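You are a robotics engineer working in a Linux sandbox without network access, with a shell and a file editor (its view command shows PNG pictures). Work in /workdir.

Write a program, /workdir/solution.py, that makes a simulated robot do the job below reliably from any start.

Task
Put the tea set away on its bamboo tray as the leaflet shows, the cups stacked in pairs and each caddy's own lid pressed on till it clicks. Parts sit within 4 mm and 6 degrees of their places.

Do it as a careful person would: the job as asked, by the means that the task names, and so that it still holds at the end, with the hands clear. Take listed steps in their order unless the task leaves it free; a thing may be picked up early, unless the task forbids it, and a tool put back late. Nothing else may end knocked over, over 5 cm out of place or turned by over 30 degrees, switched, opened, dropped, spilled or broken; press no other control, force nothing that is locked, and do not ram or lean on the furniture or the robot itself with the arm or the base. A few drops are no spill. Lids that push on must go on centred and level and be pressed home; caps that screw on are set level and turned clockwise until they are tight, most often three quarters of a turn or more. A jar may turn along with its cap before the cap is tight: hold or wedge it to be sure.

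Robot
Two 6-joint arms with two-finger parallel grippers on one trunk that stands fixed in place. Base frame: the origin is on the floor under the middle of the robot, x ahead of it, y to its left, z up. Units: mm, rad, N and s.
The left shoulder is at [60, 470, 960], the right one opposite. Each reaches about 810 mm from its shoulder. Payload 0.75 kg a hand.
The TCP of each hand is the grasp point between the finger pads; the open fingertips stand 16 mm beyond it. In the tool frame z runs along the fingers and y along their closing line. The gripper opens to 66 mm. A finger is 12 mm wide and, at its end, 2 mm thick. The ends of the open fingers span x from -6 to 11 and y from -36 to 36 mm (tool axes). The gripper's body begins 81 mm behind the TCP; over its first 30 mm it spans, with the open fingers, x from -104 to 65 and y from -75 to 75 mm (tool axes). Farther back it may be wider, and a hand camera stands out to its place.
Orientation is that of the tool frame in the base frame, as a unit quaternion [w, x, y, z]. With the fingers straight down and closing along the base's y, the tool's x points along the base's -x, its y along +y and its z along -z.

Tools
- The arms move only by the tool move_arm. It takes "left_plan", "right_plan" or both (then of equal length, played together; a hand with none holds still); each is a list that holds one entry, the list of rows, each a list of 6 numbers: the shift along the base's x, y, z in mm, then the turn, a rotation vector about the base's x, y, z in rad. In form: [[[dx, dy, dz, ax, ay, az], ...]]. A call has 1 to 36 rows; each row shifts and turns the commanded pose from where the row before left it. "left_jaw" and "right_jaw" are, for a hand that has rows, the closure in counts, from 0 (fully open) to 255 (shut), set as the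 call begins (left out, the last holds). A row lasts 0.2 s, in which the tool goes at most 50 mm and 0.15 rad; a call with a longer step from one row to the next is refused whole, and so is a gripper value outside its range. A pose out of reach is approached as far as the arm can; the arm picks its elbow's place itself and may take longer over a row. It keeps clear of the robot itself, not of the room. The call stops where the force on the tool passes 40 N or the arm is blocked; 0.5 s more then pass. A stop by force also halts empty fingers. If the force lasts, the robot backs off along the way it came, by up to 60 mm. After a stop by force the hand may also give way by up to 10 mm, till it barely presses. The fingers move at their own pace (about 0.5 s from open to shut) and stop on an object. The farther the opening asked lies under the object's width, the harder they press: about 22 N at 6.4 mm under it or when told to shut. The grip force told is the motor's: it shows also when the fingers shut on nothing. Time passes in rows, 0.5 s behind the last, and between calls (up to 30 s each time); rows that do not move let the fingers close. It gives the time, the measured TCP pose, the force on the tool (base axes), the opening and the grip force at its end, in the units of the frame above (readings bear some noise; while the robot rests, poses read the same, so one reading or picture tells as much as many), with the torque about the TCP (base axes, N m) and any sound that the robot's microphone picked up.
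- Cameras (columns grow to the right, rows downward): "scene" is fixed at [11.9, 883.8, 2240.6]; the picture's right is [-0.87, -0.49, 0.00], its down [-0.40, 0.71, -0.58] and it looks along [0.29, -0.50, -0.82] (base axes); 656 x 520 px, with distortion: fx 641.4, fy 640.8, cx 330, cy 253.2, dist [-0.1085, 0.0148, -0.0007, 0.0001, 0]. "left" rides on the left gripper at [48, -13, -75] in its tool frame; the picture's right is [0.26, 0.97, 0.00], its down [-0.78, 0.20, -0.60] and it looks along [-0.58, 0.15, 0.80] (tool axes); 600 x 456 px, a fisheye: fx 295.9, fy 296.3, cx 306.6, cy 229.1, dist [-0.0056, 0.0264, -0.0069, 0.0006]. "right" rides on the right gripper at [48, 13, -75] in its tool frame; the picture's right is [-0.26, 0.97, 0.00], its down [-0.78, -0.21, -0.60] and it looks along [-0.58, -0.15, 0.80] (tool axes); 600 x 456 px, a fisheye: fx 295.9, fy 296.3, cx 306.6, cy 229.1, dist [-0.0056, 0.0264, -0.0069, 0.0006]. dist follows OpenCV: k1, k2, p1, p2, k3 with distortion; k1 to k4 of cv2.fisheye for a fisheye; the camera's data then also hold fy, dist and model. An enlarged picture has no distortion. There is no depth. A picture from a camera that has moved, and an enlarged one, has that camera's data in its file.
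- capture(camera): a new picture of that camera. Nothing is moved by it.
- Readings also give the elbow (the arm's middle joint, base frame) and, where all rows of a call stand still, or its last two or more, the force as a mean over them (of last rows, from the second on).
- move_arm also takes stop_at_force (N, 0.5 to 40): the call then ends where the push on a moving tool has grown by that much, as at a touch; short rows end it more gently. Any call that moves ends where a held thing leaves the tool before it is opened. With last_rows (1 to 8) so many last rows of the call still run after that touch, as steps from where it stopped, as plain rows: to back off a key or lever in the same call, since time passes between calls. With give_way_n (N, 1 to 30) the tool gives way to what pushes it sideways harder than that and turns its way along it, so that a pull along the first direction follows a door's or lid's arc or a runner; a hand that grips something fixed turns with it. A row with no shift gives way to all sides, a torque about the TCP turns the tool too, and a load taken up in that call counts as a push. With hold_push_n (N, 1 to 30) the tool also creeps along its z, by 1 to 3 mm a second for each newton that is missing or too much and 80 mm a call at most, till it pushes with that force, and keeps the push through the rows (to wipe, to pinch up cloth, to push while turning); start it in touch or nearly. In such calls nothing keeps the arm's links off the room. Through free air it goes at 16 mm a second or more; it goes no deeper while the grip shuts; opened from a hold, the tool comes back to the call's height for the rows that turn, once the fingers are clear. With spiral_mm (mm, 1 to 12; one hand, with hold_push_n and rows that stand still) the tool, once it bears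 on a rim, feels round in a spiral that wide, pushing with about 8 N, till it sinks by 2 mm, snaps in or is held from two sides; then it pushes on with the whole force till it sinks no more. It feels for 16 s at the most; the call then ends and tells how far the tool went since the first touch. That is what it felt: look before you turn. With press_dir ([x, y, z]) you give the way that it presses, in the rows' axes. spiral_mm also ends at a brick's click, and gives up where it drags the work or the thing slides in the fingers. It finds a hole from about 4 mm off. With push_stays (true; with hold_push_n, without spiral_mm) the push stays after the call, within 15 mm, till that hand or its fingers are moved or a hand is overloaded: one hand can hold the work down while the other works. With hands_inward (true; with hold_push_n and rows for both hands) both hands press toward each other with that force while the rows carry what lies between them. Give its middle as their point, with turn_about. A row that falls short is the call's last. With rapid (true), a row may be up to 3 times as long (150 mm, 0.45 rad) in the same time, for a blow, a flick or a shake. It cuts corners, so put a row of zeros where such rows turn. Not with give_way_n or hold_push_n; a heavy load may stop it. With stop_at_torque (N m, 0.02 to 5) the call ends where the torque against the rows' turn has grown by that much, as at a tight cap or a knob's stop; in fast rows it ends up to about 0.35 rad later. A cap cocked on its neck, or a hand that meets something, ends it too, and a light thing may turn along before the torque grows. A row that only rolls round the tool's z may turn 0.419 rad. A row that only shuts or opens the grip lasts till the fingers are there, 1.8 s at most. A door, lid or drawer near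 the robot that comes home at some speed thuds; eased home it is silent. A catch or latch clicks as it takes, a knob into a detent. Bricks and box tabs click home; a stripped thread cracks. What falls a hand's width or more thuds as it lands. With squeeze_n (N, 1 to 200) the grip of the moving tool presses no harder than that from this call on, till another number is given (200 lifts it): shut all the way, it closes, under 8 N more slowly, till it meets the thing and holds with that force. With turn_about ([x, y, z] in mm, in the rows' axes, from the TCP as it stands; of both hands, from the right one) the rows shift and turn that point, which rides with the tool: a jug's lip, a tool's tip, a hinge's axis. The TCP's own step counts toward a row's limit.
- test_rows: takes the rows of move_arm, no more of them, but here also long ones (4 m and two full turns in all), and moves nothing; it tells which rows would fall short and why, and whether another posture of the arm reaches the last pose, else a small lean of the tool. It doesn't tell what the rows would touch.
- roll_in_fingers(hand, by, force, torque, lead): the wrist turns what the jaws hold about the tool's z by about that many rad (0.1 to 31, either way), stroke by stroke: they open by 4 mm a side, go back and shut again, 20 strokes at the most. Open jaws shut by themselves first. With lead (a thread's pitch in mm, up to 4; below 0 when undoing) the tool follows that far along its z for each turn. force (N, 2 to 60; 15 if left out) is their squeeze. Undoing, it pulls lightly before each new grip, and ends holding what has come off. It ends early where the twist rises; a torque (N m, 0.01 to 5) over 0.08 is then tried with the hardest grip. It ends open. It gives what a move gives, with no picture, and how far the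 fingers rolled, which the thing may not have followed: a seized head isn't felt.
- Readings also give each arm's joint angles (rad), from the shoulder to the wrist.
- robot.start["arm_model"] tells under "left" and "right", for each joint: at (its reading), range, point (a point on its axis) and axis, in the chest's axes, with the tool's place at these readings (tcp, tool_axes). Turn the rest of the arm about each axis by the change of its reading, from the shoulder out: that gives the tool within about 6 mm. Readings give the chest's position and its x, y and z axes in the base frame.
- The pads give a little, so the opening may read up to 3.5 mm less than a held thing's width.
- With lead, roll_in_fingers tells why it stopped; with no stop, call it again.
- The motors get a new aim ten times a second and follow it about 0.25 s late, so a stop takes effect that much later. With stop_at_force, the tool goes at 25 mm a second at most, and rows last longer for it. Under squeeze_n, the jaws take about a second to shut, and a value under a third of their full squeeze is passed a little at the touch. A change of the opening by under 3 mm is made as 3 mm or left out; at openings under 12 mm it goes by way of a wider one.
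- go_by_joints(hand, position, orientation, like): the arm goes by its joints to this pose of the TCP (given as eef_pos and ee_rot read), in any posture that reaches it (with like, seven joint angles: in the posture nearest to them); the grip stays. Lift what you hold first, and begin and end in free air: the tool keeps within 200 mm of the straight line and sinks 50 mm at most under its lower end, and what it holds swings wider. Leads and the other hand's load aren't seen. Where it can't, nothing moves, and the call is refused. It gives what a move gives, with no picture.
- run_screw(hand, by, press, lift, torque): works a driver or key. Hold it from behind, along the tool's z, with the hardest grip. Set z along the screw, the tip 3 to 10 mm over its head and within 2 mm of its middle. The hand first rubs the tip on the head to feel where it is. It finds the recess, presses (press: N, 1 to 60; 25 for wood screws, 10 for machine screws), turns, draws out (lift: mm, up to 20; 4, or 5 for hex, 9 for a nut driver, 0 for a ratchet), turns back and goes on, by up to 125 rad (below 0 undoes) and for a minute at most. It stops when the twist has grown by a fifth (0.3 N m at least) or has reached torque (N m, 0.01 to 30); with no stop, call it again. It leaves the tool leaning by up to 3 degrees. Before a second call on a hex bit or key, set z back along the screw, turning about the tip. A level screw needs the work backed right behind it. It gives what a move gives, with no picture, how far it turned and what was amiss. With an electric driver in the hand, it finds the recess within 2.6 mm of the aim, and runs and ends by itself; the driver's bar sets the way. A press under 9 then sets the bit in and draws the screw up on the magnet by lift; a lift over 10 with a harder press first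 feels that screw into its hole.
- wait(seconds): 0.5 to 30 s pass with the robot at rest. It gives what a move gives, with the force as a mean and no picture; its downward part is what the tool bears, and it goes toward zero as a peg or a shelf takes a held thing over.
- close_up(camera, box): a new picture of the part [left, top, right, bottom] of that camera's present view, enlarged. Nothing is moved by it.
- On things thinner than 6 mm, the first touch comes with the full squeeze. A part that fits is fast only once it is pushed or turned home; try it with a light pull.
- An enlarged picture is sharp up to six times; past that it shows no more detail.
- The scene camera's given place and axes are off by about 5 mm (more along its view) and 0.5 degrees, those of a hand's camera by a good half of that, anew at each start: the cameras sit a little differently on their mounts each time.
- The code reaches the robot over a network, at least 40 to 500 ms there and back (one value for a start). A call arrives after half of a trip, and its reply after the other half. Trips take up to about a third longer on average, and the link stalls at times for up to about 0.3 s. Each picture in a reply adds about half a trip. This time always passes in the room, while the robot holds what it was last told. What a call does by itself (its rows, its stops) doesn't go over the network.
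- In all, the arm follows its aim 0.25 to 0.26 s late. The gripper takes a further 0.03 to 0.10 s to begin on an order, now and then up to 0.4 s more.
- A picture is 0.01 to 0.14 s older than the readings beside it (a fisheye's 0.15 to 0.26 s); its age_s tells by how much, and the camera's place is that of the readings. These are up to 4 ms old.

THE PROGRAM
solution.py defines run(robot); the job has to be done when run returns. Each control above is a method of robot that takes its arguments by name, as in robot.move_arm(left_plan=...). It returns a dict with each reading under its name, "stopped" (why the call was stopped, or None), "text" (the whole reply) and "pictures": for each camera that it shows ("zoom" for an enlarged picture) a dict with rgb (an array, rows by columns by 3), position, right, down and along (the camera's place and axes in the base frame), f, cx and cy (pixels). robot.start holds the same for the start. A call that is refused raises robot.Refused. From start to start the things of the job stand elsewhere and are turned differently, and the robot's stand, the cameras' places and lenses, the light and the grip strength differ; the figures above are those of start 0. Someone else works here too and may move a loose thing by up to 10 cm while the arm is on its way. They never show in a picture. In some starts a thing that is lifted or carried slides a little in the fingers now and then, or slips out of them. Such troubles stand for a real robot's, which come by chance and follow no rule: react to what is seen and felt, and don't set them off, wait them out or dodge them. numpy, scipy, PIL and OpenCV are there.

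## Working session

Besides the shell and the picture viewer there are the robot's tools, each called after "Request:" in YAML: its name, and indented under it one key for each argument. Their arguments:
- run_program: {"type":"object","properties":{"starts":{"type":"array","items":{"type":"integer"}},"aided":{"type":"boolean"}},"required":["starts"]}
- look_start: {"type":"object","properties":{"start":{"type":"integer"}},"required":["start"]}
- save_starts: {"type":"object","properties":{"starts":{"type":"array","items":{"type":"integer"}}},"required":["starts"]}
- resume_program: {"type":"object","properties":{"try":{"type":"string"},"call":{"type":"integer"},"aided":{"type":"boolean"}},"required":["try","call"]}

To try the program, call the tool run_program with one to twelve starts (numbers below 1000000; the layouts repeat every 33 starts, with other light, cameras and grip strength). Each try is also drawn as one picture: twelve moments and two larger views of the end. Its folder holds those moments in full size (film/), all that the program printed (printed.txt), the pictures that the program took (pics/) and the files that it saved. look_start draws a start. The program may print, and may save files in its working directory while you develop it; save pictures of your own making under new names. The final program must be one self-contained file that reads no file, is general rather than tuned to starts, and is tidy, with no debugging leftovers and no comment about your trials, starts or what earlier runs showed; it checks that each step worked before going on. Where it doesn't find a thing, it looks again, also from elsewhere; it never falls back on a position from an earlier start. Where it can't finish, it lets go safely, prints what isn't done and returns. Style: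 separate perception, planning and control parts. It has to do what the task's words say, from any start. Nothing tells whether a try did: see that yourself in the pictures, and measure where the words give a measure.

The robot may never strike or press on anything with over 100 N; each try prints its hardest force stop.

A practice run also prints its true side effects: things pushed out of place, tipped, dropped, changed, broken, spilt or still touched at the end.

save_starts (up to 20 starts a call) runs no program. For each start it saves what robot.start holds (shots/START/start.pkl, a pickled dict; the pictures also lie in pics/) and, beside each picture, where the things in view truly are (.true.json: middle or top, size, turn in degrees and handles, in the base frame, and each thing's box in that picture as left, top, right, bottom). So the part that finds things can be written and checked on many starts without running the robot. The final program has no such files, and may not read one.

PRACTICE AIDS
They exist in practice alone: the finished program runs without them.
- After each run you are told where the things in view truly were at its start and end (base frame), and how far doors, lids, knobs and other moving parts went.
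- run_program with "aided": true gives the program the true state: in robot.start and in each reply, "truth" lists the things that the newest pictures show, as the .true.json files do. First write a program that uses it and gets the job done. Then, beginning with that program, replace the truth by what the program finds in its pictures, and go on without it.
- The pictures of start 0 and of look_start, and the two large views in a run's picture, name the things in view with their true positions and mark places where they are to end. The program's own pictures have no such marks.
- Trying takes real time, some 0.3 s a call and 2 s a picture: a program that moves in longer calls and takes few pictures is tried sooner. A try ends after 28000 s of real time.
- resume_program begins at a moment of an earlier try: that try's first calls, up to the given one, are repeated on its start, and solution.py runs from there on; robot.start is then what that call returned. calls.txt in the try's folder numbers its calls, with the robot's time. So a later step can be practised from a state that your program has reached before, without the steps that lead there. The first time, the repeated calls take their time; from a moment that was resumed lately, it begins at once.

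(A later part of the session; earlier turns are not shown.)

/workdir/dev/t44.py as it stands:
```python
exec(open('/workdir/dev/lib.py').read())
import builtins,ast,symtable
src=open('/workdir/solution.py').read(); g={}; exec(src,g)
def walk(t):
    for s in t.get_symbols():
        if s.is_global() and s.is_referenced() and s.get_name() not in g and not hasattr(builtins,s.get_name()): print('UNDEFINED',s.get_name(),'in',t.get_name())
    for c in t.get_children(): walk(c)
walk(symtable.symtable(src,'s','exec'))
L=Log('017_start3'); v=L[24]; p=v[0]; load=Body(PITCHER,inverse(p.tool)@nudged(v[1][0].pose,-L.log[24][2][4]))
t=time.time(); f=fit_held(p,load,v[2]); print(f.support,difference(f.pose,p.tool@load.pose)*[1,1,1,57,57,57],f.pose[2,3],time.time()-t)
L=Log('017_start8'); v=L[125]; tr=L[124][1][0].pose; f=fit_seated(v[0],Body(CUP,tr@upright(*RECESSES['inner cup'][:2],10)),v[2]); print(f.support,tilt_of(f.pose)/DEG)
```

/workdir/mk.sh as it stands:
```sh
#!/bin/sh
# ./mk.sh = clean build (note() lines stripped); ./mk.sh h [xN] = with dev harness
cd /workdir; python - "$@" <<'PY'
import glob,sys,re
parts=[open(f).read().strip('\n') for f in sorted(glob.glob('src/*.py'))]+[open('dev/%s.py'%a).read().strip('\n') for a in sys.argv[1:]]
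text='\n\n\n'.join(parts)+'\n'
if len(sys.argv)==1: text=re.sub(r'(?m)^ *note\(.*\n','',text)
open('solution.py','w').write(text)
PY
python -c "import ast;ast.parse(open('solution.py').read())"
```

```bash
cd /workdir && cat src/26_parts.py src/27_clutter.py src/40_control.py
```

```text
def rim_votes(pictures, grid, rim):
    """For each place, how well the pictures agree that a rim of this height and these radii stands over it."""
    window = Grid((-30, -30), (30.1, 30.1), grid.step)
    x, y = np.moveaxis(window.xy, -1, 0)
    ring = sum(np.exp(-((np.hypot(x, y) - radius) / 1.8) ** 2) for radius in rim[1:])
    ring, doubled = ring / ring.sum(), 2 * np.arctan2(y, x)
    along, across, weight = np.zeros((3, *grid.shape), np.float32)
    for picture in pictures:
        near = np.linalg.norm(grid.xy - picture.eye[:2], axis=-1) < 1.7 * (picture.eye[2] - TABLE_Z - rim[0])
        if not near.any():
            continue
        box = tuple(slice(index.min(), index.max() + 1) for index in np.nonzero(near))
        colours, seen = picture.look_at(grid.at(TABLE_Z + rim[0])[box])
        seen &= near[box]
        dx, dy = (cv2.Sobel(colours, -1, *order, ksize=1) for order in ((0, 1), (1, 0)))
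        scale = seen / ((dx ** 2 + dy ** 2).sum(-1) + 25 ** 2)
        along[box] += scale * (dx ** 2 - dy ** 2).sum(-1)
        across[box] += scale * (2 * dx * dy).sum(-1)
        weight[box] += seen
    votes = correlate(along, ring * np.cos(doubled)) + correlate(across, ring * np.sin(doubled))
    return votes / (correlate(weight, ring) + 0.5)


def peaks(votes, grid, count):
    tops = (votes >= cv2.dilate(votes, np.ones((9, 9)))) & (votes > 0.12)
    return grid.xy[tops][np.argsort(-votes[tops])[:count]]


def body_pixels(picture, body, others):
    """The colours seen and the colours expected at points spread over what shows of a body, and its share in view."""
    reach = body.shape.reach + body.shape.height / 2
    offsets = Grid((-reach, -reach), (reach, reach), reach / 14).at(0).reshape(-1, 3)
    middle = middle_of(body)
    rays = unit(middle + offsets @ turn_between(UP, unit(middle - picture.eye)).T - picture.eye)
    pixels = picture.project(picture.eye + rays)
    whole = trace([body], picture.eye, rays)[1] == 0
    _, owner, _, expected = trace([body, *picture.fingers, *others], picture.eye, rays)
    shown = (owner == 0) & picture.shows(pixels)
    return sample(picture.blurred(0.7), pixels[shown]), expected[shown], shown.sum() / max(whole.sum(), 1)


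def redness(colours):
    return (colours[:, 0] - colours[:, 1]) / (colours[:, 0] + colours[:, 1] + 20)


def wrong_colour(picture, body, others):
    """By how much the body's hue in the picture misses its own, allowing for glare: 0 to about 0.6."""
    seen, expected, _ = body_pixels(picture, body, others)
    expected = np.nan_to_num(expected, nan=100) if np.isnan(body.shape.solids[0][0].colours).all() else expected
    known = ~np.isnan(expected[:, 0])
    if known.sum() < 5:
        return 0.0
    found, own = np.median(redness(seen[known])), np.median(redness(expected[known]))
    low, high = sorted((0.5 * own, 1.2 * own))
    return max(low - 0.04 - found, found - high - 0.04, 0.0)


def best_pictures(pictures, body, others, count):
    """The pictures that show most of the body, large and from well above."""
    def worth(picture):
        sight = unit(picture.eye - body.position)
        return picture.pixels_per_mm(body.position) * sight[2] * picture.shows(picture.project(body.position + 20 * UP))

    near = [picture for picture in sorted(pictures, key=worth, reverse=True)[:3 * count] if worth(picture) > 0.25]
    worths = [worth(picture) * body_pixels(picture, body, others)[2] ** 3 for picture in near]
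    return [near[k] for k in np.argsort(worths)[::-1][:count] if worths[k] > 0.08]


def find_turn(pictures, body, others):
    """The body turned about its axis so that its handle, spout or lip lies where the pictures show it."""
    def score(turn):
        turned, total = body.at(body.pose @ upright(0, 0, 0, turn)), 0.0
        for picture in pictures:
            edges = visible_edges(picture, [turned], others, 2.5)
            edges = edges[np.hypot(*apply(inverse(turned.pose), edges.points)[:, :2].T) > body.shape.radius + 1.2]
            if len(edges):
                pixels, normals = edges.in_picture(picture)
                total += edge_scores(picture, edges, pixels[:, None], normals, 1.0).sum() / (len(edges) + 6)
        return total

    turn = max(np.arange(0, 360, 10) * DEG, key=score)
    return body.at(body.pose @ upright(0, 0, 0, max(turn + np.arange(-6, 7, 3) * DEG, key=score)))


def standing(shift, turn=1e-4):
    """The covariance of a thing that stands level at a known height."""
    return spread((shift, shift, 0.3), (0.002, 0.002, turn))


def examine(pictures, body, others):
    """The body fitted to the best of the pictures, and how well they bear it out (up to 1)."""
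    pictures, scores, places = best_pictures(pictures, body, others, 3), [], []
    if body.shape.directed and pictures:
        body = find_turn(pictures, body, others)
    for picture in pictures:
        fit = fit_pose(picture, [body], others, standing(2, 3 * DEG if body.shape.directed else 1e-4), wide=False)
        scores.append(fit.support - 1.5 * wrong_colour(picture, body.at(fit.pose), others))
        places.append(difference(fit.pose, body.pose) * [1, 1, 0, 0, 0, 1])
    if not pictures:
        return body, 0.0
    return body.at(nudged(body.pose, np.median(places, axis=0))), np.mean(scores)


def find_parts(pictures, names, known, area=WORKSPACE):
    """The named parts, standing on the table clear of the known bodies, as far as the pictures show them."""
    grid, trials = Grid(*area, 2.5), []
    free = Obstacles(known).clearance(grid.at(TABLE_Z + 5)) > 14
    votes = {rim: rim_votes(pictures, grid, rim) * free for rim in {PARTS[name].rim for name in names}}
    for shape in dict.fromkeys(PARTS[name] for name in names):
        alike = sum(part.rim == shape.rim for part in PARTS.values())
        for x, y in peaks(votes[shape.rim], grid, alike + (1 if shape.directed else 3)):
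            body, score = examine(pictures, Body(shape, upright(x, y, TABLE_Z)), known)
            trials.append((score + 0.7 * votes[shape.rim][grid.index(np.array([x, y]))], score, body))
    found = {}
    for _, score, body in sorted(trials, key=lambda trial: -trial[0]):
        name = next((name for name in names if name not in found and PARTS[name] is body.shape), None)
        apart = all(np.linalg.norm(body.position - other.position) > 38 for other in found.values())
        if name and apart and score > 0.4:
            found[name] = Body(body.shape, body.pose, name)
    return found
class Clutter:
    """Whatever else stands on the cloth, as heights: a place is free where a picture shows the cloth through it."""
    LEVELS = np.arange(0, 161, 16)
    TALL = 300      # what no picture sees over is a leaflet, which leans away from the robot

    def __init__(self, pictures, known):
        self.grid = grid = Grid(*WORKSPACE, 6)
        points = np.stack([grid.at(TABLE_Z + level) for level in self.LEVELS])
        cloth, others = 0, []
        for picture in pictures:
            colours, seen = picture.look_at(points, known)
            seen &= np.linalg.norm(grid.xy - picture.eye[:2], axis=-1) < 2.5 * (picture.eye[2] - points[..., 2])
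            cloth = cloth + (seen & is_cloth(colours))
            others.append(seen & ~is_cloth(colours))
        free, explained = cloth > 0.1 * np.sum(others, 0), Obstacles(known).clearance(points[0]) < 12
        self.inland = self.cloth_depth(free[0], explained)
        hiding = 0
        for picture, other in zip(pictures, others):
            rays = points[1:4] - picture.eye
            behind = picture.eye + rays * (TABLE_Z - picture.eye[2]) / rays[..., 2:]
            hiding = hiding + (other[1:4] & free[0][grid.index(behind)])
        solid = np.zeros_like(free)
        solid[0], solid[1:4] = np.any(others, 0)[0] & (self.inland > 15), hiding >= 2
        solid &= ~free & ~explained
        begun = np.cumsum(ndimage.binary_opening(solid, np.ones((1, 2, 2))), 0) > 0
        ended = begun & free
        heights = begun[-1] * np.where(ended.any(0), self.LEVELS[ended.argmax(0)], self.TALL)
        heights = ndimage.grey_closing(heights, 4)
        nearest = ndimage.distance_transform_edt(self.inland <= 27, return_indices=True)[1]
        heights = np.maximum(heights, ndimage.grey_opening(heights[tuple(nearest)], 9))
        leaning = heights == self.TALL
        self.heights = np.where(leaning, np.minimum(self.TALL, 60 + 2.2 * grid.step * np.cumsum(leaning, 0)), heights)
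        levels = np.arange(0, self.TALL + 60, grid.step)
        self.distance = ndimage.distance_transform_edt(levels >= self.heights[..., None]) * grid.step

    def cloth_depth(self, bare, explained):
        """How far each place lies inside the rectangle of the cloth."""
        labels, _ = ndimage.label(ndimage.binary_opening(bare | explained))
        table = labels == np.bincount(labels[bare & (labels > 0)]).argmax()
        corners = cv2.boxPoints(cv2.minAreaRect(np.float32(np.argwhere(table & bare)[:, ::-1])))
        covered = cv2.fillConvexPoly(np.zeros(bare.shape, np.uint8), np.int32(corners.round()), 1)
        return ndimage.distance_transform_edt(np.pad(covered, 1))[1:-1, 1:-1] * self.grid.step

    def clearance(self, points):
        cells = (points - [*self.grid.low, TABLE_Z]) / self.grid.step
        return ndimage.map_coordinates(self.distance, np.moveaxis(cells, -1, 0), order=1, mode="nearest") - 7

    def in_plain_view(self, eye, points):
        """Whether the lines of sight through these points run clear of the clutter and end on the cloth."""
        toward = (eye - points) / (eye[2] - points[..., 2:])
        ends = points - toward * (points[..., 2:] - TABLE_Z)
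        clear = [self.clearance(ends + height * toward) > 4 for height in (0, 15, 30, 50, 70, 100, 140)]
        return np.all(clear, 0) & (self.inland[self.grid.index(ends)] > 15)


def strange_area(picture, centre, radius, known, clutter):
    """How much of the table round the centre, in square mm, shows neither cloth nor anything known."""
    grid = Grid(centre[:2] - radius, centre[:2] + radius, 3)
    points = grid.at(TABLE_Z)
    colours, seen = picture.look_at(points, known, sigma=1.5)
    toward = (picture.eye - points) / (picture.eye[2] - TABLE_Z)
    for height in (0, 15, 30, 50, 70):
        seen &= Obstacles(known).clearance(points + height * toward) > 4
    seen &= (np.linalg.norm(grid.xy - centre[:2], axis=-1) < radius) & clutter.in_plain_view(picture.eye, points)
    return ndimage.binary_opening(seen & ~is_cloth(colours), np.ones((3, 3))).sum() * grid.step ** 2
# ----------------------------------------------------------------- control

FRICTION = np.array([3, 15, 5, 3, 2.5, 3]) * 1e-3     # by how much a moving joint trails its command
EAGER = np.array([6, 10, 1, 1, 1, 1])                 # how fast that is made up for when the joint turns back
STIFFNESS = np.array([43, 265, 227, 78, 37, 10]) * 1e3
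PARKED = np.array([1.0, -0.7, 2.2, 0, 1.6, 0])
MOST_ROWS = 36


class Stopped(Exception):
    """A move ended early or was refused."""


def told_tool(reply, hand):
    return make_pose(reply[hand + "_eef_pos"], Rotation.from_quat(np.roll(reply[hand + "_ee_rot"], -1)).as_matrix())


def told_camera(data):
    return make_pose(data["position"], rotation(rotation_vector(np.c_[data["right"], data["down"], data["along"]])))


class Arm:
    """Moves one arm by its readings. Poses are true ones, as far as its model knows."""

    def __init__(self, robot, hand):
        self.robot, self.hand = robot, hand
        self.model = ArmModel(hand, inverse(told_tool(robot.start, hand)) @ told_camera(robot.start["pictures"][hand]))
        self.load, self.heard = None, ""      # the part that it holds, with its pose in the tool frame
        self.read(robot.start)
        self.forget_command()

    def read(self, reply):
        self.reply, self.q = reply, joints_for(self.hand, told_tool(reply, self.hand))
        self.opening = reply[self.hand + "_grip_width"]
        self.heard += reply.get("heard") or ""

    @property
    def tool(self):
        return self.model.tool(self.q)

    @property
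    def held(self):
        """The load as it stands in the room."""
        return self.load.moved(self.tool)

    def tool_for(self, pose):
        """The tool pose that holds the load at this pose."""
        return pose @ inverse(self.load.pose)

    @property
    def pull(self):
        """How far each joint's command seems to lie beyond it, apart from droop."""
        return self.command + droop(self.hand, self.q) - self.q

    def forget_command(self):
        """The robot does not tell the pose that it is commanded to; this is a first guess at it."""
        self.command, self.slack, self.doubt = self.q - droop(self.hand, self.q), np.zeros(6), spread(5, 0.015)

    def learn_command(self, before):
        """Corrects the guess at the command after a free move: the joints that moved trail by their friction."""
        moved = (self.q - before) * np.sign(self.slack) > 0.004
        length = np.linalg.norm(tool_at(self.hand, self.q)[:3, 3] - tool_at(self.hand, before)[:3, 3])
        self.doubt = self.doubt + spread(0.25, 0.0015) * (1 + length / 30)
        joints = np.linalg.inv(joint_motions(self.hand, self.command, tool_at(self.hand, self.command)[:3, 3]))
        noise = np.diag(np.where(moved, 0.002, 0.001 + 0.6 * FRICTION) ** 2) + joints @ spread(0.3, 0.002) @ joints.T
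        gain = self.doubt @ joints.T @ np.linalg.inv(joints @ self.doubt @ joints.T + noise)
        step = gain @ (self.slack - self.pull)
        self.command = joints_for(self.hand, nudged(tool_at(self.hand, self.command), step))
        self.doubt = self.doubt - gain @ joints @ self.doubt
        self.slack = np.where(moved, self.slack, (self.slack + np.clip(self.pull, -FRICTION, FRICTION)) / 2)

    def look(self):
        reply = self.robot.capture(camera=self.hand)
        data, self.heard = reply["pictures"][self.hand], self.heard + (reply.get("heard") or "")
        self.q = joints_for(self.hand, told_camera(data) @ inverse(self.model.told_mount))
        return Picture(data, self.model, self.q, self.opening)

    def send(self, commands, opening=None, **options):
        """Plays joint commands, one a row or more where the step is long."""
        poses, rows = [tool_at(self.hand, q) for q in [self.command, *commands]], []
        for before, after in zip(poses, poses[1:]):
            step = difference(after, before)
            pieces = int(max(np.linalg.norm(step[:3]) / 48, np.linalg.norm(step[3:]) / 0.145)) + 1
            rows += [(step / pieces).tolist()] * pieces
        if opening is not None:
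            options[self.hand + "_jaw"] = int(np.clip(round(255 * (1 - opening / WIDEST)), 0, 255))
        for first in range(0, len(rows), MOST_ROWS):
            try:
                self.read(self.robot.move_arm(**{self.hand + "_plan": [rows[first:first + MOST_ROWS]]}, **options))
            except self.robot.Refused as refusal:
                self.forget_command()
                raise Stopped(str(refusal)) from refusal
            if self.reply["stopped"]:
                self.forget_command()
                self.command = self.q
                raise Stopped(self.reply["stopped"])
        self.command = commands[-1]

    def follow(self, path, free=True, **options):
        """Takes the joints along a path, making up for droop and friction."""
        commands, start = [], self.q
        for last, q in zip([start, *path], path):
            self.slack = np.clip(self.slack + EAGER * (q - last), -FRICTION, FRICTION)
            commands.append(q - droop(self.hand, q) + self.slack)
        self.send(commands, **options)
        if np.linalg.norm(difference(self.model.tool(path[-1]), self.tool)[:3]) > 35:
            raise Stopped(f"the {self.hand} hand fell short of its aim")
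        if free:
            self.learn_command(start)

    def move(self, stops, pace=35.0, **options):
        """Glides from pose to pose at no more than pace mm a row."""
        path, start = [], self.tool
        for stop in stops:
            turn = np.abs(self.model.joints(stop) - self.model.joints(start)).max()
            length = max(np.linalg.norm(stop[:3, 3] - start[:3, 3]), 300 * turn * (pace > 15))
            if length > 1 or stop is stops[-1]:
                path += list(self.model.joints(glide(self.hand, start, stop, int(1.6 * length / pace) + 1)))
                start = stop
        self.follow(path, **options)

    def settle(self, goal, held=np.eye(4), aside=0.6, height=2.0):
        """Trims the joints till a frame on the tool is at the goal; the shoulder turns back only if it must."""
        for attempt in range(8):
            allowed = np.array([aside, aside, height, 0.02, 0.02, 0.02]) * (1 + attempt / 8)
            now = self.tool @ held
            miss = difference(goal, now) / allowed
            if max(np.hypot(*miss[:2]), *np.abs(miss[2:])) < 1:
                return
            motions = joint_motions(self.hand, self.q + self.model.offsets, now[:3, 3]) / allowed[:, None]
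            for shoulder in (1e-5, 0.05):
                ease = np.diag(np.array([0.05, shoulder, 0.02, 0.02, 0.02, 0.02]) ** -2.0)
                step = np.linalg.solve(motions.T @ motions + ease, motions.T @ miss)
                if np.abs(miss - motions @ step).max() < 0.6:
                    break
            self.follow([self.q + step])

    def bear_down(self, force, point, rest):
        """Pushes straight down with about this force at a point, by commanding the soft joints past their rest."""
        torques = -force * joint_motions(self.hand, rest + self.model.offsets, point)[2]
        self.slack = FRICTION * np.tanh(torques / 800)
        command = rest - droop(self.hand, rest) + torques / STIFFNESS + self.slack
        self.send([self.command + (command - self.command) * part for part in (1 / 3, 2 / 3, 1, 1)])

    def relax(self):
        self.bear_down(0, np.zeros(3), self.q)

    def rise(self, height, **options):
        self.move([drawn_in(self.model, lifted(self.tool, height), 0)], 12, **options)

    def set_opening(self, opening):
        self.send([self.command] * 4, opening)

    def grip(self, body):
        """Shuts the fingers on a body, which centres it between them."""
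        self.load = body.moved(inverse(self.tool))
        self.load.pose[1, 3] -= (self.load.position + self.load.pose[:3, 2] * body.shape.grip[0])[1]
        self.set_opening(0)

    def holds(self):
        """Whether the fingers stand as far apart as the load is wide."""
        return abs(self.opening - self.load.shape.grip[1] + 1.5) < 4

    def parked_pose(self):
        return self.model.tool(PARKED * [-1 if self.hand == "left" else 1, 1, 1, 1, 1, 1])
```

```bash
cd /workdir && ./mk.sh h && python dev/t44.py; tail -30 solution.py; mkdir -p bak/src_031 && cp src/* bak/src_031/
```

```text
UNDEFINED name in top
UNDEFINED side in top
UNDEFINED top in top
UNDEFINED place in top
UNDEFINED step in top
UNDEFINED seat in top
UNDEFINED z in top
UNDEFINED x0 in top
UNDEFINED x1 in top
UNDEFINED y0 in top
UNDEFINED y1 in top
UNDEFINED x in top
UNDEFINED y in top
0.5372235495819614 [  0.32  -0.1  -24.77   0.81   0.79   2.  ] 744.3977614427168 0.48138904571533203
0.774590118819244 10.178647399127877
CALLS = [0]; MOVES = []
_look, _send = Arm.look, Arm.send
def look(self):
    p = _look(self); p.number = len(RAW) - 1; return p
def send(self, commands, opening=None, **o):
    q0, c0 = self.q, self.command
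    try: _send(self, commands, opening, **o)
    finally: MOVES.append((CALLS[0], self.hand, q0, c0, np.array(commands), self.q, self.slack, opening, o, self.opening, self.reply[self.hand + '_wrist_force']))
Arm.look, Arm.send = look, send
class Spy:
    def __init__(s, robot): s.robot, s.start, s.Refused = robot, robot.start, robot.Refused
    def __getattr__(s, name):
        def call(**k):
            r = getattr(s.robot, name)(**k); CALLS[0] += 1
            if name == 'capture':
                d = dict(r['pictures'][k['camera']]); d['rgb'] = cv2.imencode('.jpg', d['rgb'], [1, 97])[1]; d['truth'] = r.get('truth'); RAW[len(RAW)] = d
            extra = {a: b for a, b in r.items() if not a.startswith(('left', 'right', 'chest', 'time', 'text', 'pictures', 'truth', 'taken')) and b}
            extra = {a: b for a, b in extra.items() if not a.startswith(('stops so', 'stopped in'))}
            if extra: note('reply', str(extra), r.get('time'))
            return r
        return call
def run(robot):
    t = time.process_time()
    try: _run(Spy(robot))
    except Exception: TXT.append(traceback.format_exc()); print(TXT[-1][-200:])
    finally:
        mounts = {h: inverse(told_tool(robot.start, h)) @ told_camera(robot.start['pictures'][h]) for h in HANDS}
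        open('notes.txt', 'w').write('\n'.join(TXT) + '\n')
        pickle.dump(dict(log=LOG, raw=RAW, moves=MOVES, mounts=mounts), open('log.pkl', 'wb'))
        print('calls', CALLS[0], 'pics', len(RAW), 'cpu %.0f' % (time.process_time() - t), 'MB', __import__('resource').getrusage(0).ru_maxrss // 1000)
```

Request:
run_program:
  starts: [223,224,225,226,227,228,229,203,205,206,208]

```text
start 223: the program ran to its end; ended at 1096 s after 541 calls; force stops 0; side effects: none; picture: runs/031_start223/film.png
truly, at the start (base frame, mm): bamboo tea tray middle [512.0, -119.0, 753.0], turned -88.0 degrees; small clay pot middle [586.0, 94.0, 765.0], turned 76.0 degrees; steel infuser middle [439.0, 205.0, 759.0], turned -152.0 degrees; clay pot lid middle [571.0, 204.0, 753.0], turned 16.0 degrees; small pitcher middle [293.0, 160.0, 771.0], turned 55.0 degrees; tasting cup middle [473.0, 80.0, 756.0], turned 133.0 degrees; tasting cup middle [319.0, 16.0, 756.0], turned -172.0 degrees; tasting cup middle [310.0, -360.0, 756.0], turned -14.0 degrees; tasting cup middle [564.0, -359.0, 756.0], turned -91.0 degrees; green caddy middle [736.0, -307.0, 771.0], turned -74.0 degrees; red caddy middle [318.0, -139.0, 771.0], turned 16.0 degrees; green caddy lid middle [428.0, -352.0, 748.0], turned 14.0 degrees; red caddy lid middle [500.0, -334.0, 748.0], turned 91.0 degrees; battery candle middle [388.0, 315.0, 775.0], turned -90.0 degrees
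truly, at the end (base frame, mm): bamboo tea tray middle [512.0, -120.0, 753.0], turned -88.0 degrees; small clay pot middle [549.0, -63.0, 775.0], turned -88.0 degrees; steel infuser middle [549.0, -65.0, 789.0], turned 150.0 degrees; clay pot lid middle [549.0, -65.0, 816.0], turned -40.0 degrees; small pitcher middle [553.0, -182.0, 781.0], turned -86.0 degrees; tasting cup middle [467.0, -95.0, 790.0], turned 147.0 degrees; tasting cup middle [465.0, -29.0, 766.0], turned 173.0 degrees; tasting cup middle [465.0, -28.0, 790.0], turned 60.0 degrees; tasting cup middle [466.0, -94.0, 766.0], turned -58.0 degrees; green caddy middle [470.0, -155.0, 781.0], turned -7.0 degrees; red caddy middle [470.0, -214.0, 781.0], turned -6.0 degrees; green caddy lid middle [470.0, -155.0, 808.0], turned 35.0 degrees; red caddy lid middle [470.0, -214.0, 808.0], turned 106.0 degrees; gourd finial middle [308.0, 425.0, 759.0], turned -90.0 degrees; battery candle middle [388.0, 315.0, 775.0], turned -90.0 degrees; candle cup middle [373.0, 385.0, 757.0], turned -90.0 degrees
Taking stock again: the pot is not where it was
The tea set is put away.
calls 541 pics 168 cpu 319 MB 348

start 224: the program ran to its end; ended at 892 s after 453 calls; force stops 0; side effects: none; picture: runs/031_start224/film.png
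truly, at the start (base frame, mm): bamboo tea tray middle [541.0, -6.0, 753.0], turned -87.0 degrees; small clay pot middle [784.0, 302.0, 765.0], turned -169.0 degrees; steel infuser middle [536.0, 273.0, 759.0], turned -64.0 degrees; clay pot lid middle [624.0, 198.0, 753.0], turned -27.0 degrees; small pitcher middle [376.0, 361.0, 771.0], turned -30.0 degrees; tasting cup middle [383.0, 223.0, 756.0], turned 154.0 degrees; tasting cup middle [370.0, 139.0, 756.0], turned 97.0 degrees; tasting cup middle [368.0, 56.0, 756.0], turned 41.0 degrees; tasting cup middle [373.0, -196.0, 756.0], turned -45.0 degrees; green caddy middle [465.0, -262.0, 771.0], turned 26.0 degrees; red caddy middle [618.0, -259.0, 771.0], turned 13.0 degrees; green caddy lid middle [376.0, -114.0, 748.0], turned 77.0 degrees; red caddy lid middle [545.0, -213.0, 748.0], turned 144.0 degrees
truly, at the end (base frame, mm): bamboo tea tray middle [540.0, -6.0, 753.0], turned -87.0 degrees; small clay pot middle [573.0, 52.0, 775.0], turned -87.0 degrees; steel infuser middle [573.0, 50.0, 789.0], turned -41.0 degrees; clay pot lid middle [573.0, 50.0, 816.0], turned -42.0 degrees; small pitcher middle [581.0, -70.0, 781.0], turned -85.0 degrees; tasting cup middle [494.0, 18.0, 790.0], turned 109.0 degrees; tasting cup middle [491.0, 82.0, 766.0], turned 100.0 degrees; tasting cup middle [494.0, 19.0, 766.0], turned 50.0 degrees; tasting cup middle [490.0, 82.0, 790.0], turned 26.0 degrees; green caddy middle [497.0, -42.0, 781.0], turned 34.0 degrees; red caddy middle [500.0, -101.0, 781.0], turned 64.0 degrees; green caddy lid middle [497.0, -42.0, 808.0], turned 50.0 degrees; red caddy lid middle [500.0, -101.0, 808.0], turned 153.0 degrees; battery candle middle [438.0, 465.0, 775.0],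 turned -90.0 degrees; gourd finial middle [358.0, 575.0, 759.0], turned -90.0 degrees; candle cup middle [423.0, 535.0, 757.0], turned -90.0 degrees
The tea set is put away.
calls 453 pics 136 cpu 130 MB 276

start 225: the program ran to its end; ended at 757 s after 448 calls; force stops 0; side effects: none; picture: runs/031_start225/film.png
truly, at the start (base frame, mm): bamboo tea tray middle [516.0, 6.0, 753.0], turned -84.0 degrees; small clay pot middle [601.0, 197.0, 765.0], turned 180.0 degrees; steel infuser middle [545.0, 330.0, 759.0], turned 51.0 degrees; clay pot lid middle [320.0, 335.0, 753.0], turned -111.0 degrees; small pitcher middle [315.0, 144.0, 771.0], turned 179.0 degrees; tasting cup middle [356.0, 230.0, 756.0], turned -54.0 degrees; tasting cup middle [350.0, 66.0, 756.0], turned -85.0 degrees; tasting cup middle [348.0, -62.0, 756.0], turned -72.0 degrees; tasting cup middle [340.0, -295.0, 756.0], turned -142.0 degrees; green caddy middle [288.0, -146.0, 771.0], turned -165.0 degrees; red caddy middle [429.0, -180.0, 771.0], turned 115.0 degrees; green caddy lid middle [532.0, -248.0, 748.0], turned 82.0 degrees; red caddy lid middle [642.0, -305.0, 748.0], turned 81.0 degrees; battery candle middle [388.0, 415.0, 775.0], turned -90.0 degrees
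truly, at the end (base frame, mm): bamboo tea tray middle [515.0, 6.0, 753.0], turned -84.0 degrees; small clay pot middle [548.0, 65.0, 775.0], turned -83.0 degrees; steel infuser middle [548.0, 65.0, 789.0], turned 4.0 degrees; clay pot lid middle [547.0, 64.0, 816.0], turned 177.0 degrees; small pitcher middle [559.0, -54.0, 781.0], turned -80.0 degrees; tasting cup middle [463.0, 91.0, 766.0], turned -59.0 degrees; tasting cup middle [468.0, 30.0, 766.0], turned -79.0 degrees; tasting cup middle [463.0, 91.0, 790.0], turned -54.0 degrees; tasting cup middle [467.0, 30.0, 790.0], turned -177.0 degrees; green caddy middle [476.0, -31.0, 781.0], turned 153.0 degrees; red caddy middle [481.0, -91.0, 781.0], turned 137.0 degrees; green caddy lid middle [476.0, -31.0, 808.0], turned 106.0 degrees; red caddy lid middle [481.0, -91.0, 808.0], turned 105.0 degrees; battery candle middle [388.0, 415.0, 775.0], turned -90.0 degrees; gourd finial middle [308.0, 525.0, 759.0], turned -90.0 degrees; candle cup middle [373.0, 485.0, 757.0], turned -90.0 degrees
The tea set is put away.
calls 448 pics 130 cpu 135 MB 285

start 226: the program ran to its end; ended at 756 s after 419 calls; force stops 0; side effects: none; picture: runs/031_start226/film.png
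truly, at the start (base frame, mm): bamboo tea tray middle [493.0, 195.0, 753.0], turned -90.0 degrees; small clay pot middle [429.0, 470.0, 765.0], turned -55.0 degrees; steel infuser middle [597.0, 370.0, 759.0], turned -109.0 degrees; clay pot lid middle [631.0, 108.0, 753.0], turned 170.0 degrees; small pitcher middle [325.0, 446.0, 771.0], turned -6.0 degrees; tasting cup middle [326.0, 333.0, 756.0], turned 37.0 degrees; tasting cup middle [340.0, 153.0, 756.0], turned -69.0 degrees; tasting cup middle [338.0, 228.0, 756.0], turned 3.0 degrees; tasting cup middle [319.0, 68.0, 756.0], turned -14.0 degrees; green caddy middle [385.0, -99.0, 771.0], turned -5.0 degrees; red caddy middle [604.0, -35.0, 771.0], turned 17.0 degrees; green caddy lid middle [467.0, -57.0, 748.0], turned 8.0 degrees; red caddy lid middle [314.0, -60.0, 748.0], turned 116.0 degrees; battery candle middle [388.0, 615.0, 775.0], turned -90.0 degrees; leaflet middle [786.0, 171.0, 873.0], turned -89.0 degrees; candle cup middle [373.0, 685.0, 757.0], turned -90.0 degrees
truly, at the end (base frame, mm): bamboo tea tray middle [493.0, 195.0, 753.0], turned -90.0 degrees; small clay pot middle [530.0, 252.0, 775.0], turned -91.0 degrees; steel infuser middle [531.0, 251.0, 789.0], turned -91.0 degrees; clay pot lid middle [531.0, 251.0, 816.0], turned 176.0 degrees; small pitcher middle [530.0, 132.0, 781.0], turned -89.0 degrees; tasting cup middle [450.0, 286.0, 790.0], turned 37.0 degrees; tasting cup middle [448.0, 223.0, 766.0], turned -50.0 degrees; tasting cup middle [449.0, 286.0, 766.0], turned 27.0 degrees; tasting cup middle [449.0, 224.0, 790.0], turned -8.0 degrees; green caddy middle [449.0, 164.0, 781.0], turned -28.0 degrees; red caddy middle [448.0, 102.0, 781.0], turned 35.0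 degrees; green caddy lid middle [449.0, 164.0, 808.0], turned -4.0 degrees; red caddy lid middle [448.0, 102.0, 808.0], turned 140.0 degrees
The tea set is put away.
calls 419 pics 122 cpu 108 MB 272

start 227: the program ran to its end; ended at 769 s after 437 calls; force stops 0; side effects: none; picture: runs/031_start227/film.png
truly, at the start (base frame, mm): bamboo tea tray middle [491.0, -35.0, 753.0], turned -90.0 degrees; small clay pot middle [491.0, 208.0, 765.0], turned -155.0 degrees; steel infuser middle [616.0, 262.0, 759.0], turned -154.0 degrees; clay pot lid middle [291.0, 253.0, 753.0], turned 4.0 degrees; small pitcher middle [312.0, 352.0, 771.0], turned -74.0 degrees; tasting cup middle [341.0, 117.0, 756.0], turned 109.0 degrees; tasting cup middle [425.0, 316.0, 756.0], turned -39.0 degrees; tasting cup middle [621.0, -127.0, 756.0], turned -171.0 degrees; tasting cup middle [316.0, -176.0, 756.0], turned -2.0 degrees; green caddy middle [556.0, -228.0, 771.0], turned 123.0 degrees; red caddy middle [394.0, -296.0, 771.0], turned 64.0 degrees; green caddy lid middle [326.0, 32.0, 748.0], turned -162.0 degrees; red caddy lid middle [481.0, -296.0, 748.0], turned -177.0 degrees; battery candle middle [388.0, 415.0, 775.0], turned -90.0 degrees; candle cup middle [373.0, 485.0, 757.0], turned -90.0 degrees; leaflet middle [777.0, 26.0, 873.0], turned -93.0 degrees
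truly, at the end (base frame, mm): bamboo tea tray middle [491.0, -36.0, 753.0], turned -90.0 degrees; small clay pot middle [530.0, 21.0, 775.0], turned -90.0 degrees; steel infuser middle [531.0, 21.0, 789.0], turned -177.0 degrees; clay pot lid middle [531.0, 21.0, 816.0], turned 77.0 degrees; small pitcher middle [528.0, -102.0, 781.0], turned -89.0 degrees; tasting cup middle [448.0, 55.0, 766.0], turned 116.0 degrees; tasting cup middle [448.0, 55.0, 790.0], turned -56.0 degrees; tasting cup middle [447.0, -8.0, 790.0], turned -176.0 degrees; tasting cup middle [448.0, -7.0, 766.0], turned -1.0 degrees; green caddy middle [447.0, -70.0, 781.0], turned 161.0 degrees; red caddy middle [448.0, -129.0, 781.0], turned 106.0 degrees; green caddy lid middle [447.0, -70.0, 808.0], turned -173.0 degrees; red caddy lid middle [448.0, -129.0, 808.0], turned -158.0 degrees; battery candle middle [388.0, 415.0, 775.0], turned -90.0 degrees; gourd finial middle [308.0, 525.0, 759.0], turned -90.0 degrees; candle cup middle [373.0, 485.0, 757.0], turned -90.0 degrees
The tea set is put away.
calls 437 pics 129 cpu 118 MB 286

start 228: the program ran to its end; ended at 998 s after 521 calls; force stops 0; side effects: none; picture: runs/031_start228/film.png
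truly, at the start (base frame, mm): bamboo tea tray middle [505.0, -72.0, 753.0], turned -2.0 degrees; small clay pot middle [606.0, 220.0, 765.0], turned 169.0 degrees; steel infuser middle [359.0, 259.0, 759.0], turned 82.0 degrees; clay pot lid middle [386.0, 72.0, 753.0], turned 145.0 degrees; small pitcher middle [447.0, 164.0, 771.0], turned 172.0 degrees; tasting cup middle [319.0, 164.0, 756.0], turned 157.0 degrees; tasting cup middle [305.0, -29.0, 756.0], turned -51.0 degrees; tasting cup middle [326.0, -155.0, 756.0], turned 4.0 degrees; tasting cup middle [380.0, -331.0, 756.0], turned 51.0 degrees; green caddy middle [549.0, -280.0, 771.0], turned -173.0 degrees; red caddy middle [602.0, -357.0, 771.0], turned 32.0 degrees; green caddy lid middle [292.0, -275.0, 748.0], turned -62.0 degrees; red caddy lid middle [468.0, -280.0, 748.0], turned 22.0 degrees; battery candle middle [388.0, 365.0, 775.0], turned -90.0 degrees
truly, at the end (base frame, mm): bamboo tea tray middle [504.0, -72.0, 753.0], turned -2.0 degrees; small clay pot middle [449.0, -32.0, 775.0], turned -1.0 degrees; steel infuser middle [450.0, -34.0, 789.0], turned 31.0 degrees; clay pot lid middle [449.0, -34.0, 816.0], turned 130.0 degrees; small pitcher middle [571.0, -34.0, 781.0], turned -1.0 degrees; tasting cup middle [475.0, -115.0, 790.0], turned 96.0 degrees; tasting cup middle [414.0, -112.0, 790.0], turned -64.0 degrees; tasting cup middle [413.0, -113.0, 766.0], turned 9.0 degrees; tasting cup middle [475.0, -115.0, 766.0], turned 66.0 degrees; green caddy middle [537.0, -116.0, 781.0], turned -170.0 degrees; red caddy middle [596.0, -119.0, 781.0], turned 42.0 degrees; green caddy lid middle [537.0, -116.0, 808.0], turned -4.0 degrees; red caddy lid middle [596.0, -119.0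, 808.0], turned 74.0 degrees; gourd finial middle [308.0, 475.0, 759.0], turned -90.0 degrees; battery candle middle [388.0, 365.0, 775.0], turned -90.0 degrees; candle cup middle [373.0, 435.0, 757.0], turned -90.0 degrees
Taking stock again: the infuser is not where it was
The tea set is put away.
calls 521 pics 161 cpu 156 MB 330

start 229: the program ran to its end; ended at 998 s after 466 calls; force stops 0; side effects: none; picture: runs/031_start229/film.png
truly, at the start (base frame, mm): bamboo tea tray middle [523.0, -93.0, 753.0], turned -105.0 degrees; small clay pot middle [570.0, 159.0, 765.0], turned 152.0 degrees; steel infuser middle [451.0, 108.0, 759.0], turned -110.0 degrees; clay pot lid middle [605.0, 264.0, 753.0], turned 52.0 degrees; small pitcher middle [387.0, 224.0, 771.0], turned 107.0 degrees; tasting cup middle [436.0, 298.0, 756.0], turned 175.0 degrees; tasting cup middle [292.0, -264.0, 756.0], turned 121.0 degrees; tasting cup middle [358.0, 141.0, 756.0], turned 174.0 degrees; tasting cup middle [324.0, -71.0, 756.0], turned -66.0 degrees; green caddy middle [306.0, -161.0, 771.0], turned -101.0 degrees; red caddy middle [491.0, -287.0, 771.0], turned -53.0 degrees; green caddy lid middle [389.0, -302.0, 748.0], turned -150.0 degrees; red caddy lid middle [573.0, -314.0, 748.0], turned 21.0 degrees; battery candle middle [388.0, 365.0, 775.0], turned -90.0 degrees
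truly, at the end (base frame, mm): bamboo tea tray middle [522.0, -93.0, 753.0], turned -106.0 degrees; small clay pot middle [574.0, -49.0, 775.0], turned -106.0 degrees; steel infuser middle [574.0, -49.0, 789.0], turned -125.0 degrees; clay pot lid middle [574.0, -49.0, 816.0], turned -11.0 degrees; small pitcher middle [540.0, -166.0, 781.0], turned -105.0 degrees; tasting cup middle [506.0, 5.0, 790.0], turned 94.0 degrees; tasting cup middle [488.0, -53.0, 790.0], turned 128.0 degrees; tasting cup middle [505.0, 6.0, 766.0], turned 135.0 degrees; tasting cup middle [488.0, -53.0, 766.0], turned -75.0 degrees; green caddy middle [470.0, -114.0, 781.0], turned -99.0 degrees; red caddy middle [455.0, -172.0, 781.0], turned -25.0 degrees; green caddy lid middle [470.0, -114.0, 808.0], turned -136.0 degrees; red caddy lid middle [455.0, -172.0, 808.0], turned 54.0 degrees; battery candle middle [388.0, 365.0, 775.0], turned -90.0 degrees; candle cup middle [373.0, 435.0, 757.0], turned -90.0 degrees; drip pan middle [388.0, 520.0, 746.0], turned -90.0 degrees
The tea set is put away.
calls 466 pics 134 cpu 131 MB 275

start 203: the program ran to its end; ended at 1016 s after 500 calls; force stops 0; side effects: none; picture: runs/031_start203/film.png
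truly, at the start (base frame, mm): bamboo tea tray middle [491.0, 43.0, 753.0], turned 179.0 degrees; small clay pot middle [529.0, 389.0, 765.0], turned -18.0 degrees; steel infuser middle [412.0, 395.0, 759.0], turned -177.0 degrees; clay pot lid middle [321.0, 262.0, 753.0], turned 146.0 degrees; small pitcher middle [536.0, 191.0, 771.0], turned -61.0 degrees; tasting cup middle [472.0, 286.0, 756.0], turned -128.0 degrees; tasting cup middle [318.0, 168.0, 756.0], turned -86.0 degrees; tasting cup middle [279.0, 35.0, 756.0], turned -180.0 degrees; tasting cup middle [286.0, -120.0, 756.0], turned -32.0 degrees; green caddy middle [444.0, -92.0, 771.0], turned 104.0 degrees; red caddy middle [599.0, -214.0, 771.0], turned 136.0 degrees; green caddy lid middle [346.0, -250.0, 748.0], turned -74.0 degrees; red caddy lid middle [494.0, -168.0, 748.0], turned -87.0 degrees; battery candle middle [388.0, 465.0, 775.0], turned -90.0 degrees; candle cup middle [373.0, 535.0, 757.0], turned -90.0 degrees
truly, at the end (base frame, mm): bamboo tea tray middle [490.0, 43.0, 753.0], turned 179.0 degrees; small clay pot middle [546.0, 5.0, 775.0], turned -179.0 degrees; steel infuser middle [546.0, 5.0, 789.0], turned 91.0 degrees; clay pot lid middle [546.0, 5.0, 816.0], turned -168.0 degrees; small pitcher middle [424.0, 7.0, 781.0], turned 179.0 degrees; tasting cup middle [583.0, 85.0, 766.0], turned 177.0 degrees; tasting cup middle [520.0, 86.0, 766.0], turned -75.0 degrees; tasting cup middle [583.0, 86.0, 790.0], turned -97.0 degrees; tasting cup middle [520.0, 85.0, 790.0], turned 27.0 degrees; green caddy middle [458.0, 88.0, 781.0], turned 148.0 degrees; red caddy middle [399.0, 90.0, 781.0], turned 140.0 degrees; green caddy lid middle [458.0, 88.0, 808.0], turned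 -115.0 degrees; red caddy lid middle [399.0, 90.0, 808.0], turned -28.0 degrees; battery candle middle [388.0, 465.0, 775.0], turned -90.0 degrees; gourd finial middle [308.0, 575.0, 759.0], turned -90.0 degrees; candle cup middle [373.0, 535.0, 757.0], turned -90.0 degrees
Taking stock again: the red caddy is not in the fingers
The tea set is put away.
calls 500 pics 151 cpu 141 MB 335

start 205: the program ran to its end; ended at 874 s after 485 calls; force stops 0; side effects: none; picture: runs/031_start205/film.png
truly, at the start (base frame, mm): bamboo tea tray middle [543.0, 45.0, 753.0], turned -90.0 degrees; small clay pot middle [598.0, 352.0, 765.0], turned -11.0 degrees; steel infuser middle [480.0, 360.0, 759.0], turned 71.0 degrees; clay pot lid middle [520.0, 261.0, 753.0], turned -122.0 degrees; small pitcher middle [381.0, 176.0, 771.0], turned 20.0 degrees; tasting cup middle [650.0, 246.0, 756.0], turned -92.0 degrees; tasting cup middle [325.0, 72.0, 756.0], turned -63.0 degrees; tasting cup middle [403.0, 72.0, 756.0], turned -34.0 degrees; tasting cup middle [397.0, -64.0, 756.0], turned 70.0 degrees; green caddy middle [671.0, 157.0, 771.0], turned -98.0 degrees; red caddy middle [691.0, -193.0, 771.0], turned -144.0 degrees; green caddy lid middle [519.0, -229.0, 748.0], turned -45.0 degrees; red caddy lid middle [499.0, -140.0, 748.0], turned 21.0 degrees; battery candle middle [438.0, 465.0, 775.0], turned -90.0 degrees; candle cup middle [423.0, 535.0, 757.0], turned -90.0 degrees; gourd finial middle [358.0, 575.0, 759.0], turned -90.0 degrees
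truly, at the end (base frame, mm): bamboo tea tray middle [541.0, 46.0, 753.0], turned -90.0 degrees; small clay pot middle [581.0, 101.0, 775.0], turned -90.0 degrees; steel infuser middle [580.0, 100.0, 789.0], turned 11.0 degrees; clay pot lid middle [581.0, 100.0, 816.0], turned -105.0 degrees; small pitcher middle [578.0, -19.0, 781.0], turned -88.0 degrees; tasting cup middle [497.0, 138.0, 790.0], turned -117.0 degrees; tasting cup middle [498.0, 137.0, 766.0], turned -53.0 degrees; tasting cup middle [498.0, 74.0, 766.0], turned -29.0 degrees; tasting cup middle [497.0, 74.0, 790.0], turned 89.0 degrees; green caddy middle [497.0, 14.0, 781.0], turned -145.0 degrees; red caddy middle [496.0, -46.0, 781.0], turned -143.0 degrees; green caddy lid middle [497.0, 14.0, 808.0], turned -63.0 degrees; red caddy lid middle [496.0, -46.0, 808.0], turned 21.0 degrees; battery candle middle [438.0, 465.0, 775.0], turned -90.0 degrees; gourd finial middle [358.0, 575.0, 759.0], turned -90.0 degrees
Taking stock again: the pot is not where it was
The tea set is put away.
calls 485 pics 148 cpu 220 MB 334

start 206: the program ran to its end; ended at 1267 s after 607 calls; force stops 0; side effects: none; picture: runs/031_start206/film.png
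truly, at the start (base frame, mm): bamboo tea tray middle [493.0, -5.0, 753.0], turned -90.0 degrees; small clay pot middle [602.0, 172.0, 765.0], turned 173.0 degrees; steel infuser middle [312.0, 227.0, 759.0], turned -8.0 degrees; clay pot lid middle [530.0, 339.0, 753.0], turned 174.0 degrees; small pitcher middle [356.0, 144.0, 771.0], turned 127.0 degrees; tasting cup middle [482.0, 186.0, 756.0], turned -10.0 degrees; tasting cup middle [353.0, -45.0, 756.0], turned 98.0 degrees; tasting cup middle [331.0, -126.0, 756.0], turned 49.0 degrees; tasting cup middle [320.0, -233.0, 756.0], turned 90.0 degrees; green caddy middle [615.0, 73.0, 771.0], turned -174.0 degrees; red caddy middle [628.0, -267.0, 771.0], turned -148.0 degrees; green caddy lid middle [616.0, -124.0, 748.0], turned -7.0 degrees; red caddy lid middle [416.0, -211.0, 748.0], turned 100.0 degrees; battery candle middle [388.0, 415.0, 775.0], turned -90.0 degrees; candle cup middle [373.0, 485.0, 757.0], turned -90.0 degrees
truly, at the end (base frame, mm): bamboo tea tray middle [493.0, -5.0, 753.0], turned -90.0 degrees; small clay pot middle [532.0, 50.0, 775.0], turned -89.0 degrees; steel infuser middle [532.0, 49.0, 789.0], turned 46.0 degrees; clay pot lid middle [532.0, 49.0, 816.0], turned 108.0 degrees; small pitcher middle [532.0, -70.0, 781.0], turned -89.0 degrees; tasting cup middle [448.0, 86.0, 766.0], turned -15.0 degrees; tasting cup middle [448.0, 23.0, 766.0], turned 112.0 degrees; tasting cup middle [449.0, 85.0, 790.0], turned 67.0 degrees; tasting cup middle [449.0, 24.0, 790.0], turned 55.0 degrees; green caddy middle [448.0, -39.0, 781.0], turned 155.0 degrees; red caddy middle [449.0, -97.0, 781.0], turned -106.0 degrees; green caddy lid middle [448.0, -39.0, 808.0],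 turned 11.0 degrees; red caddy lid middle [449.0, -97.0, 808.0], turned 106.0 degrees; battery candle middle [388.0, 415.0, 775.0], turned -90.0 degrees; gourd finial middle [308.0, 525.0, 759.0], turned -90.0 degrees; candle cup middle [373.0, 485.0, 757.0], turned -90.0 degrees
Taking stock again: stopped in row 5 (right hand): the held thing left the tool; the commanded pose is now the measured one
Taking stock again: the pitcher has shifted in the fingers
The tea set is put away.
calls 607 pics 194 cpu 263 MB 335

start 208: the program ran to its end; ended at 864 s after 462 calls; force stops 0; side effects: none; picture: runs/031_start208/film.png
truly, at the start (base frame, mm): bamboo tea tray middle [459.0, -96.0, 753.0], turned -88.0 degrees; small clay pot middle [541.0, 204.0, 765.0], turned 98.0 degrees; steel infuser middle [599.0, 93.0, 759.0], turned 88.0 degrees; clay pot lid middle [307.0, 52.0, 753.0], turned 144.0 degrees; small pitcher middle [305.0, 136.0, 771.0], turned 159.0 degrees; tasting cup middle [388.0, 145.0, 756.0], turned 177.0 degrees; tasting cup middle [318.0, -170.0, 756.0], turned -124.0 degrees; tasting cup middle [608.0, -177.0, 756.0], turned -173.0 degrees; tasting cup middle [314.0, -272.0, 756.0], turned 15.0 degrees; green caddy middle [580.0, -325.0, 771.0], turned 116.0 degrees; red caddy middle [492.0, -348.0, 771.0], turned 122.0 degrees; green caddy lid middle [678.0, -393.0, 748.0], turned -46.0 degrees; red caddy lid middle [409.0, -293.0, 748.0], turned 130.0 degrees; battery candle middle [388.0, 315.0, 775.0], turned -90.0 degrees; candle cup middle [373.0, 385.0, 757.0], turned -90.0 degrees
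truly, at the end (base frame, mm): bamboo tea tray middle [459.0, -96.0, 753.0], turned -88.0 degrees; small clay pot middle [495.0, -38.0, 775.0], turned -88.0 degrees; steel infuser middle [495.0, -40.0, 789.0], turned 66.0 degrees; clay pot lid middle [495.0, -40.0, 816.0], turned 111.0 degrees; small pitcher middle [500.0, -159.0, 781.0], turned -88.0 degrees; tasting cup middle [410.0, -6.0, 790.0], turned 169.0 degrees; tasting cup middle [411.0, -6.0, 766.0], turned -121.0 degrees; tasting cup middle [414.0, -69.0, 790.0], turned -152.0 degrees; tasting cup middle [414.0, -70.0, 766.0], turned 31.0 degrees; green caddy middle [416.0, -129.0, 781.0], turned 167.0 degrees; red caddy middle [417.0, -191.0, 781.0], turned 142.0 degrees; green caddy lid middle [416.0, -129.0, 808.0], turned -7.0 degrees; red caddy lid middle [417.0, -191.0, 808.0], turned 133.0 degrees; gourd finial middle [308.0, 425.0, 759.0], turned -90.0 degrees; battery candle middle [388.0, 315.0, 775.0], turned -90.0 degrees; candle cup middle [373.0, 385.0, 757.0], turned -90.0 degrees
The tea set is put away.
calls 462 pics 135 cpu 129 MB 276
```

```bash
cd /workdir && ls runs/031_start225 && python dev/sum.py 031 2>&1 | cut -c1-220 | head -90; grep -l "truly" -r runs/031_start225 | head
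```

```text
calls.txt
film
film.png
log.pkl
notes.txt
pics
printed.txt
solution.py
031_start203 26:slide pitcher [ -1   2 -19   0   1   0]; 27:ASIDE pitcher; 205:MISHAP the red caddy is not in the fingers; 220:slide red caddy [-2 -1 -3 -1  3  0]
031_start205 2:locate pot sup0.02; 3:MISHAP the pot is not where it was; 34:3rd entry pot; 46:in hand pitcher sup0.36; 50:in hand pitcher sup0.38; 55:in hand pitcher sup0.38; 61:in hand pitcher sup0.38
031_start206 50:MISHAP stopped in row 5 (right hand): the held thing left; 71:slide pitcher [  0  -1  -1  91 154   0]; 72:ASIDE pitcher; 74:in hand pitcher sup0.26; 75:MISHAP the pitcher has shifted in the fingers; 76:AS
031_start208 
031_start223 2:locate pot sup0.08; 2:strange 1593; 3:MISHAP the pot is not where it was; 83:borne6 infuser 2.7; 255:seat green lid [ 0.2 -0.2  3.8] tilt 1
031_start224 234:locate green lid sup0.39; 261:3rd entry green lid
031_start225 38:in hand pitcher sup0.39; 42:in hand pitcher sup0.37; 47:in hand pitcher sup0.34; 53:in hand pitcher sup0.37; 119:borne6 outer cup 3.1; 232:borne6 red caddy 0.7
031_start226 
031_start227 
031_start228 65:locate infuser sup0.00; 66:MISHAP the infuser is not where it was
031_start229 6:slide pot [ 2 -1  5  0  0  0]; 61:borne6 pitcher -0.1
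('enter', '') 144 mean 0.92 [0. 1. 1. 1. 1.]
('press', '') 44 mean 11.82 [ 6.   6.  10.  16.8 18. ]
('review', True) 75 mean 0.74 [0.59 0.64 0.75 0.82 0.88]
runs/031_start225/solution.py
```

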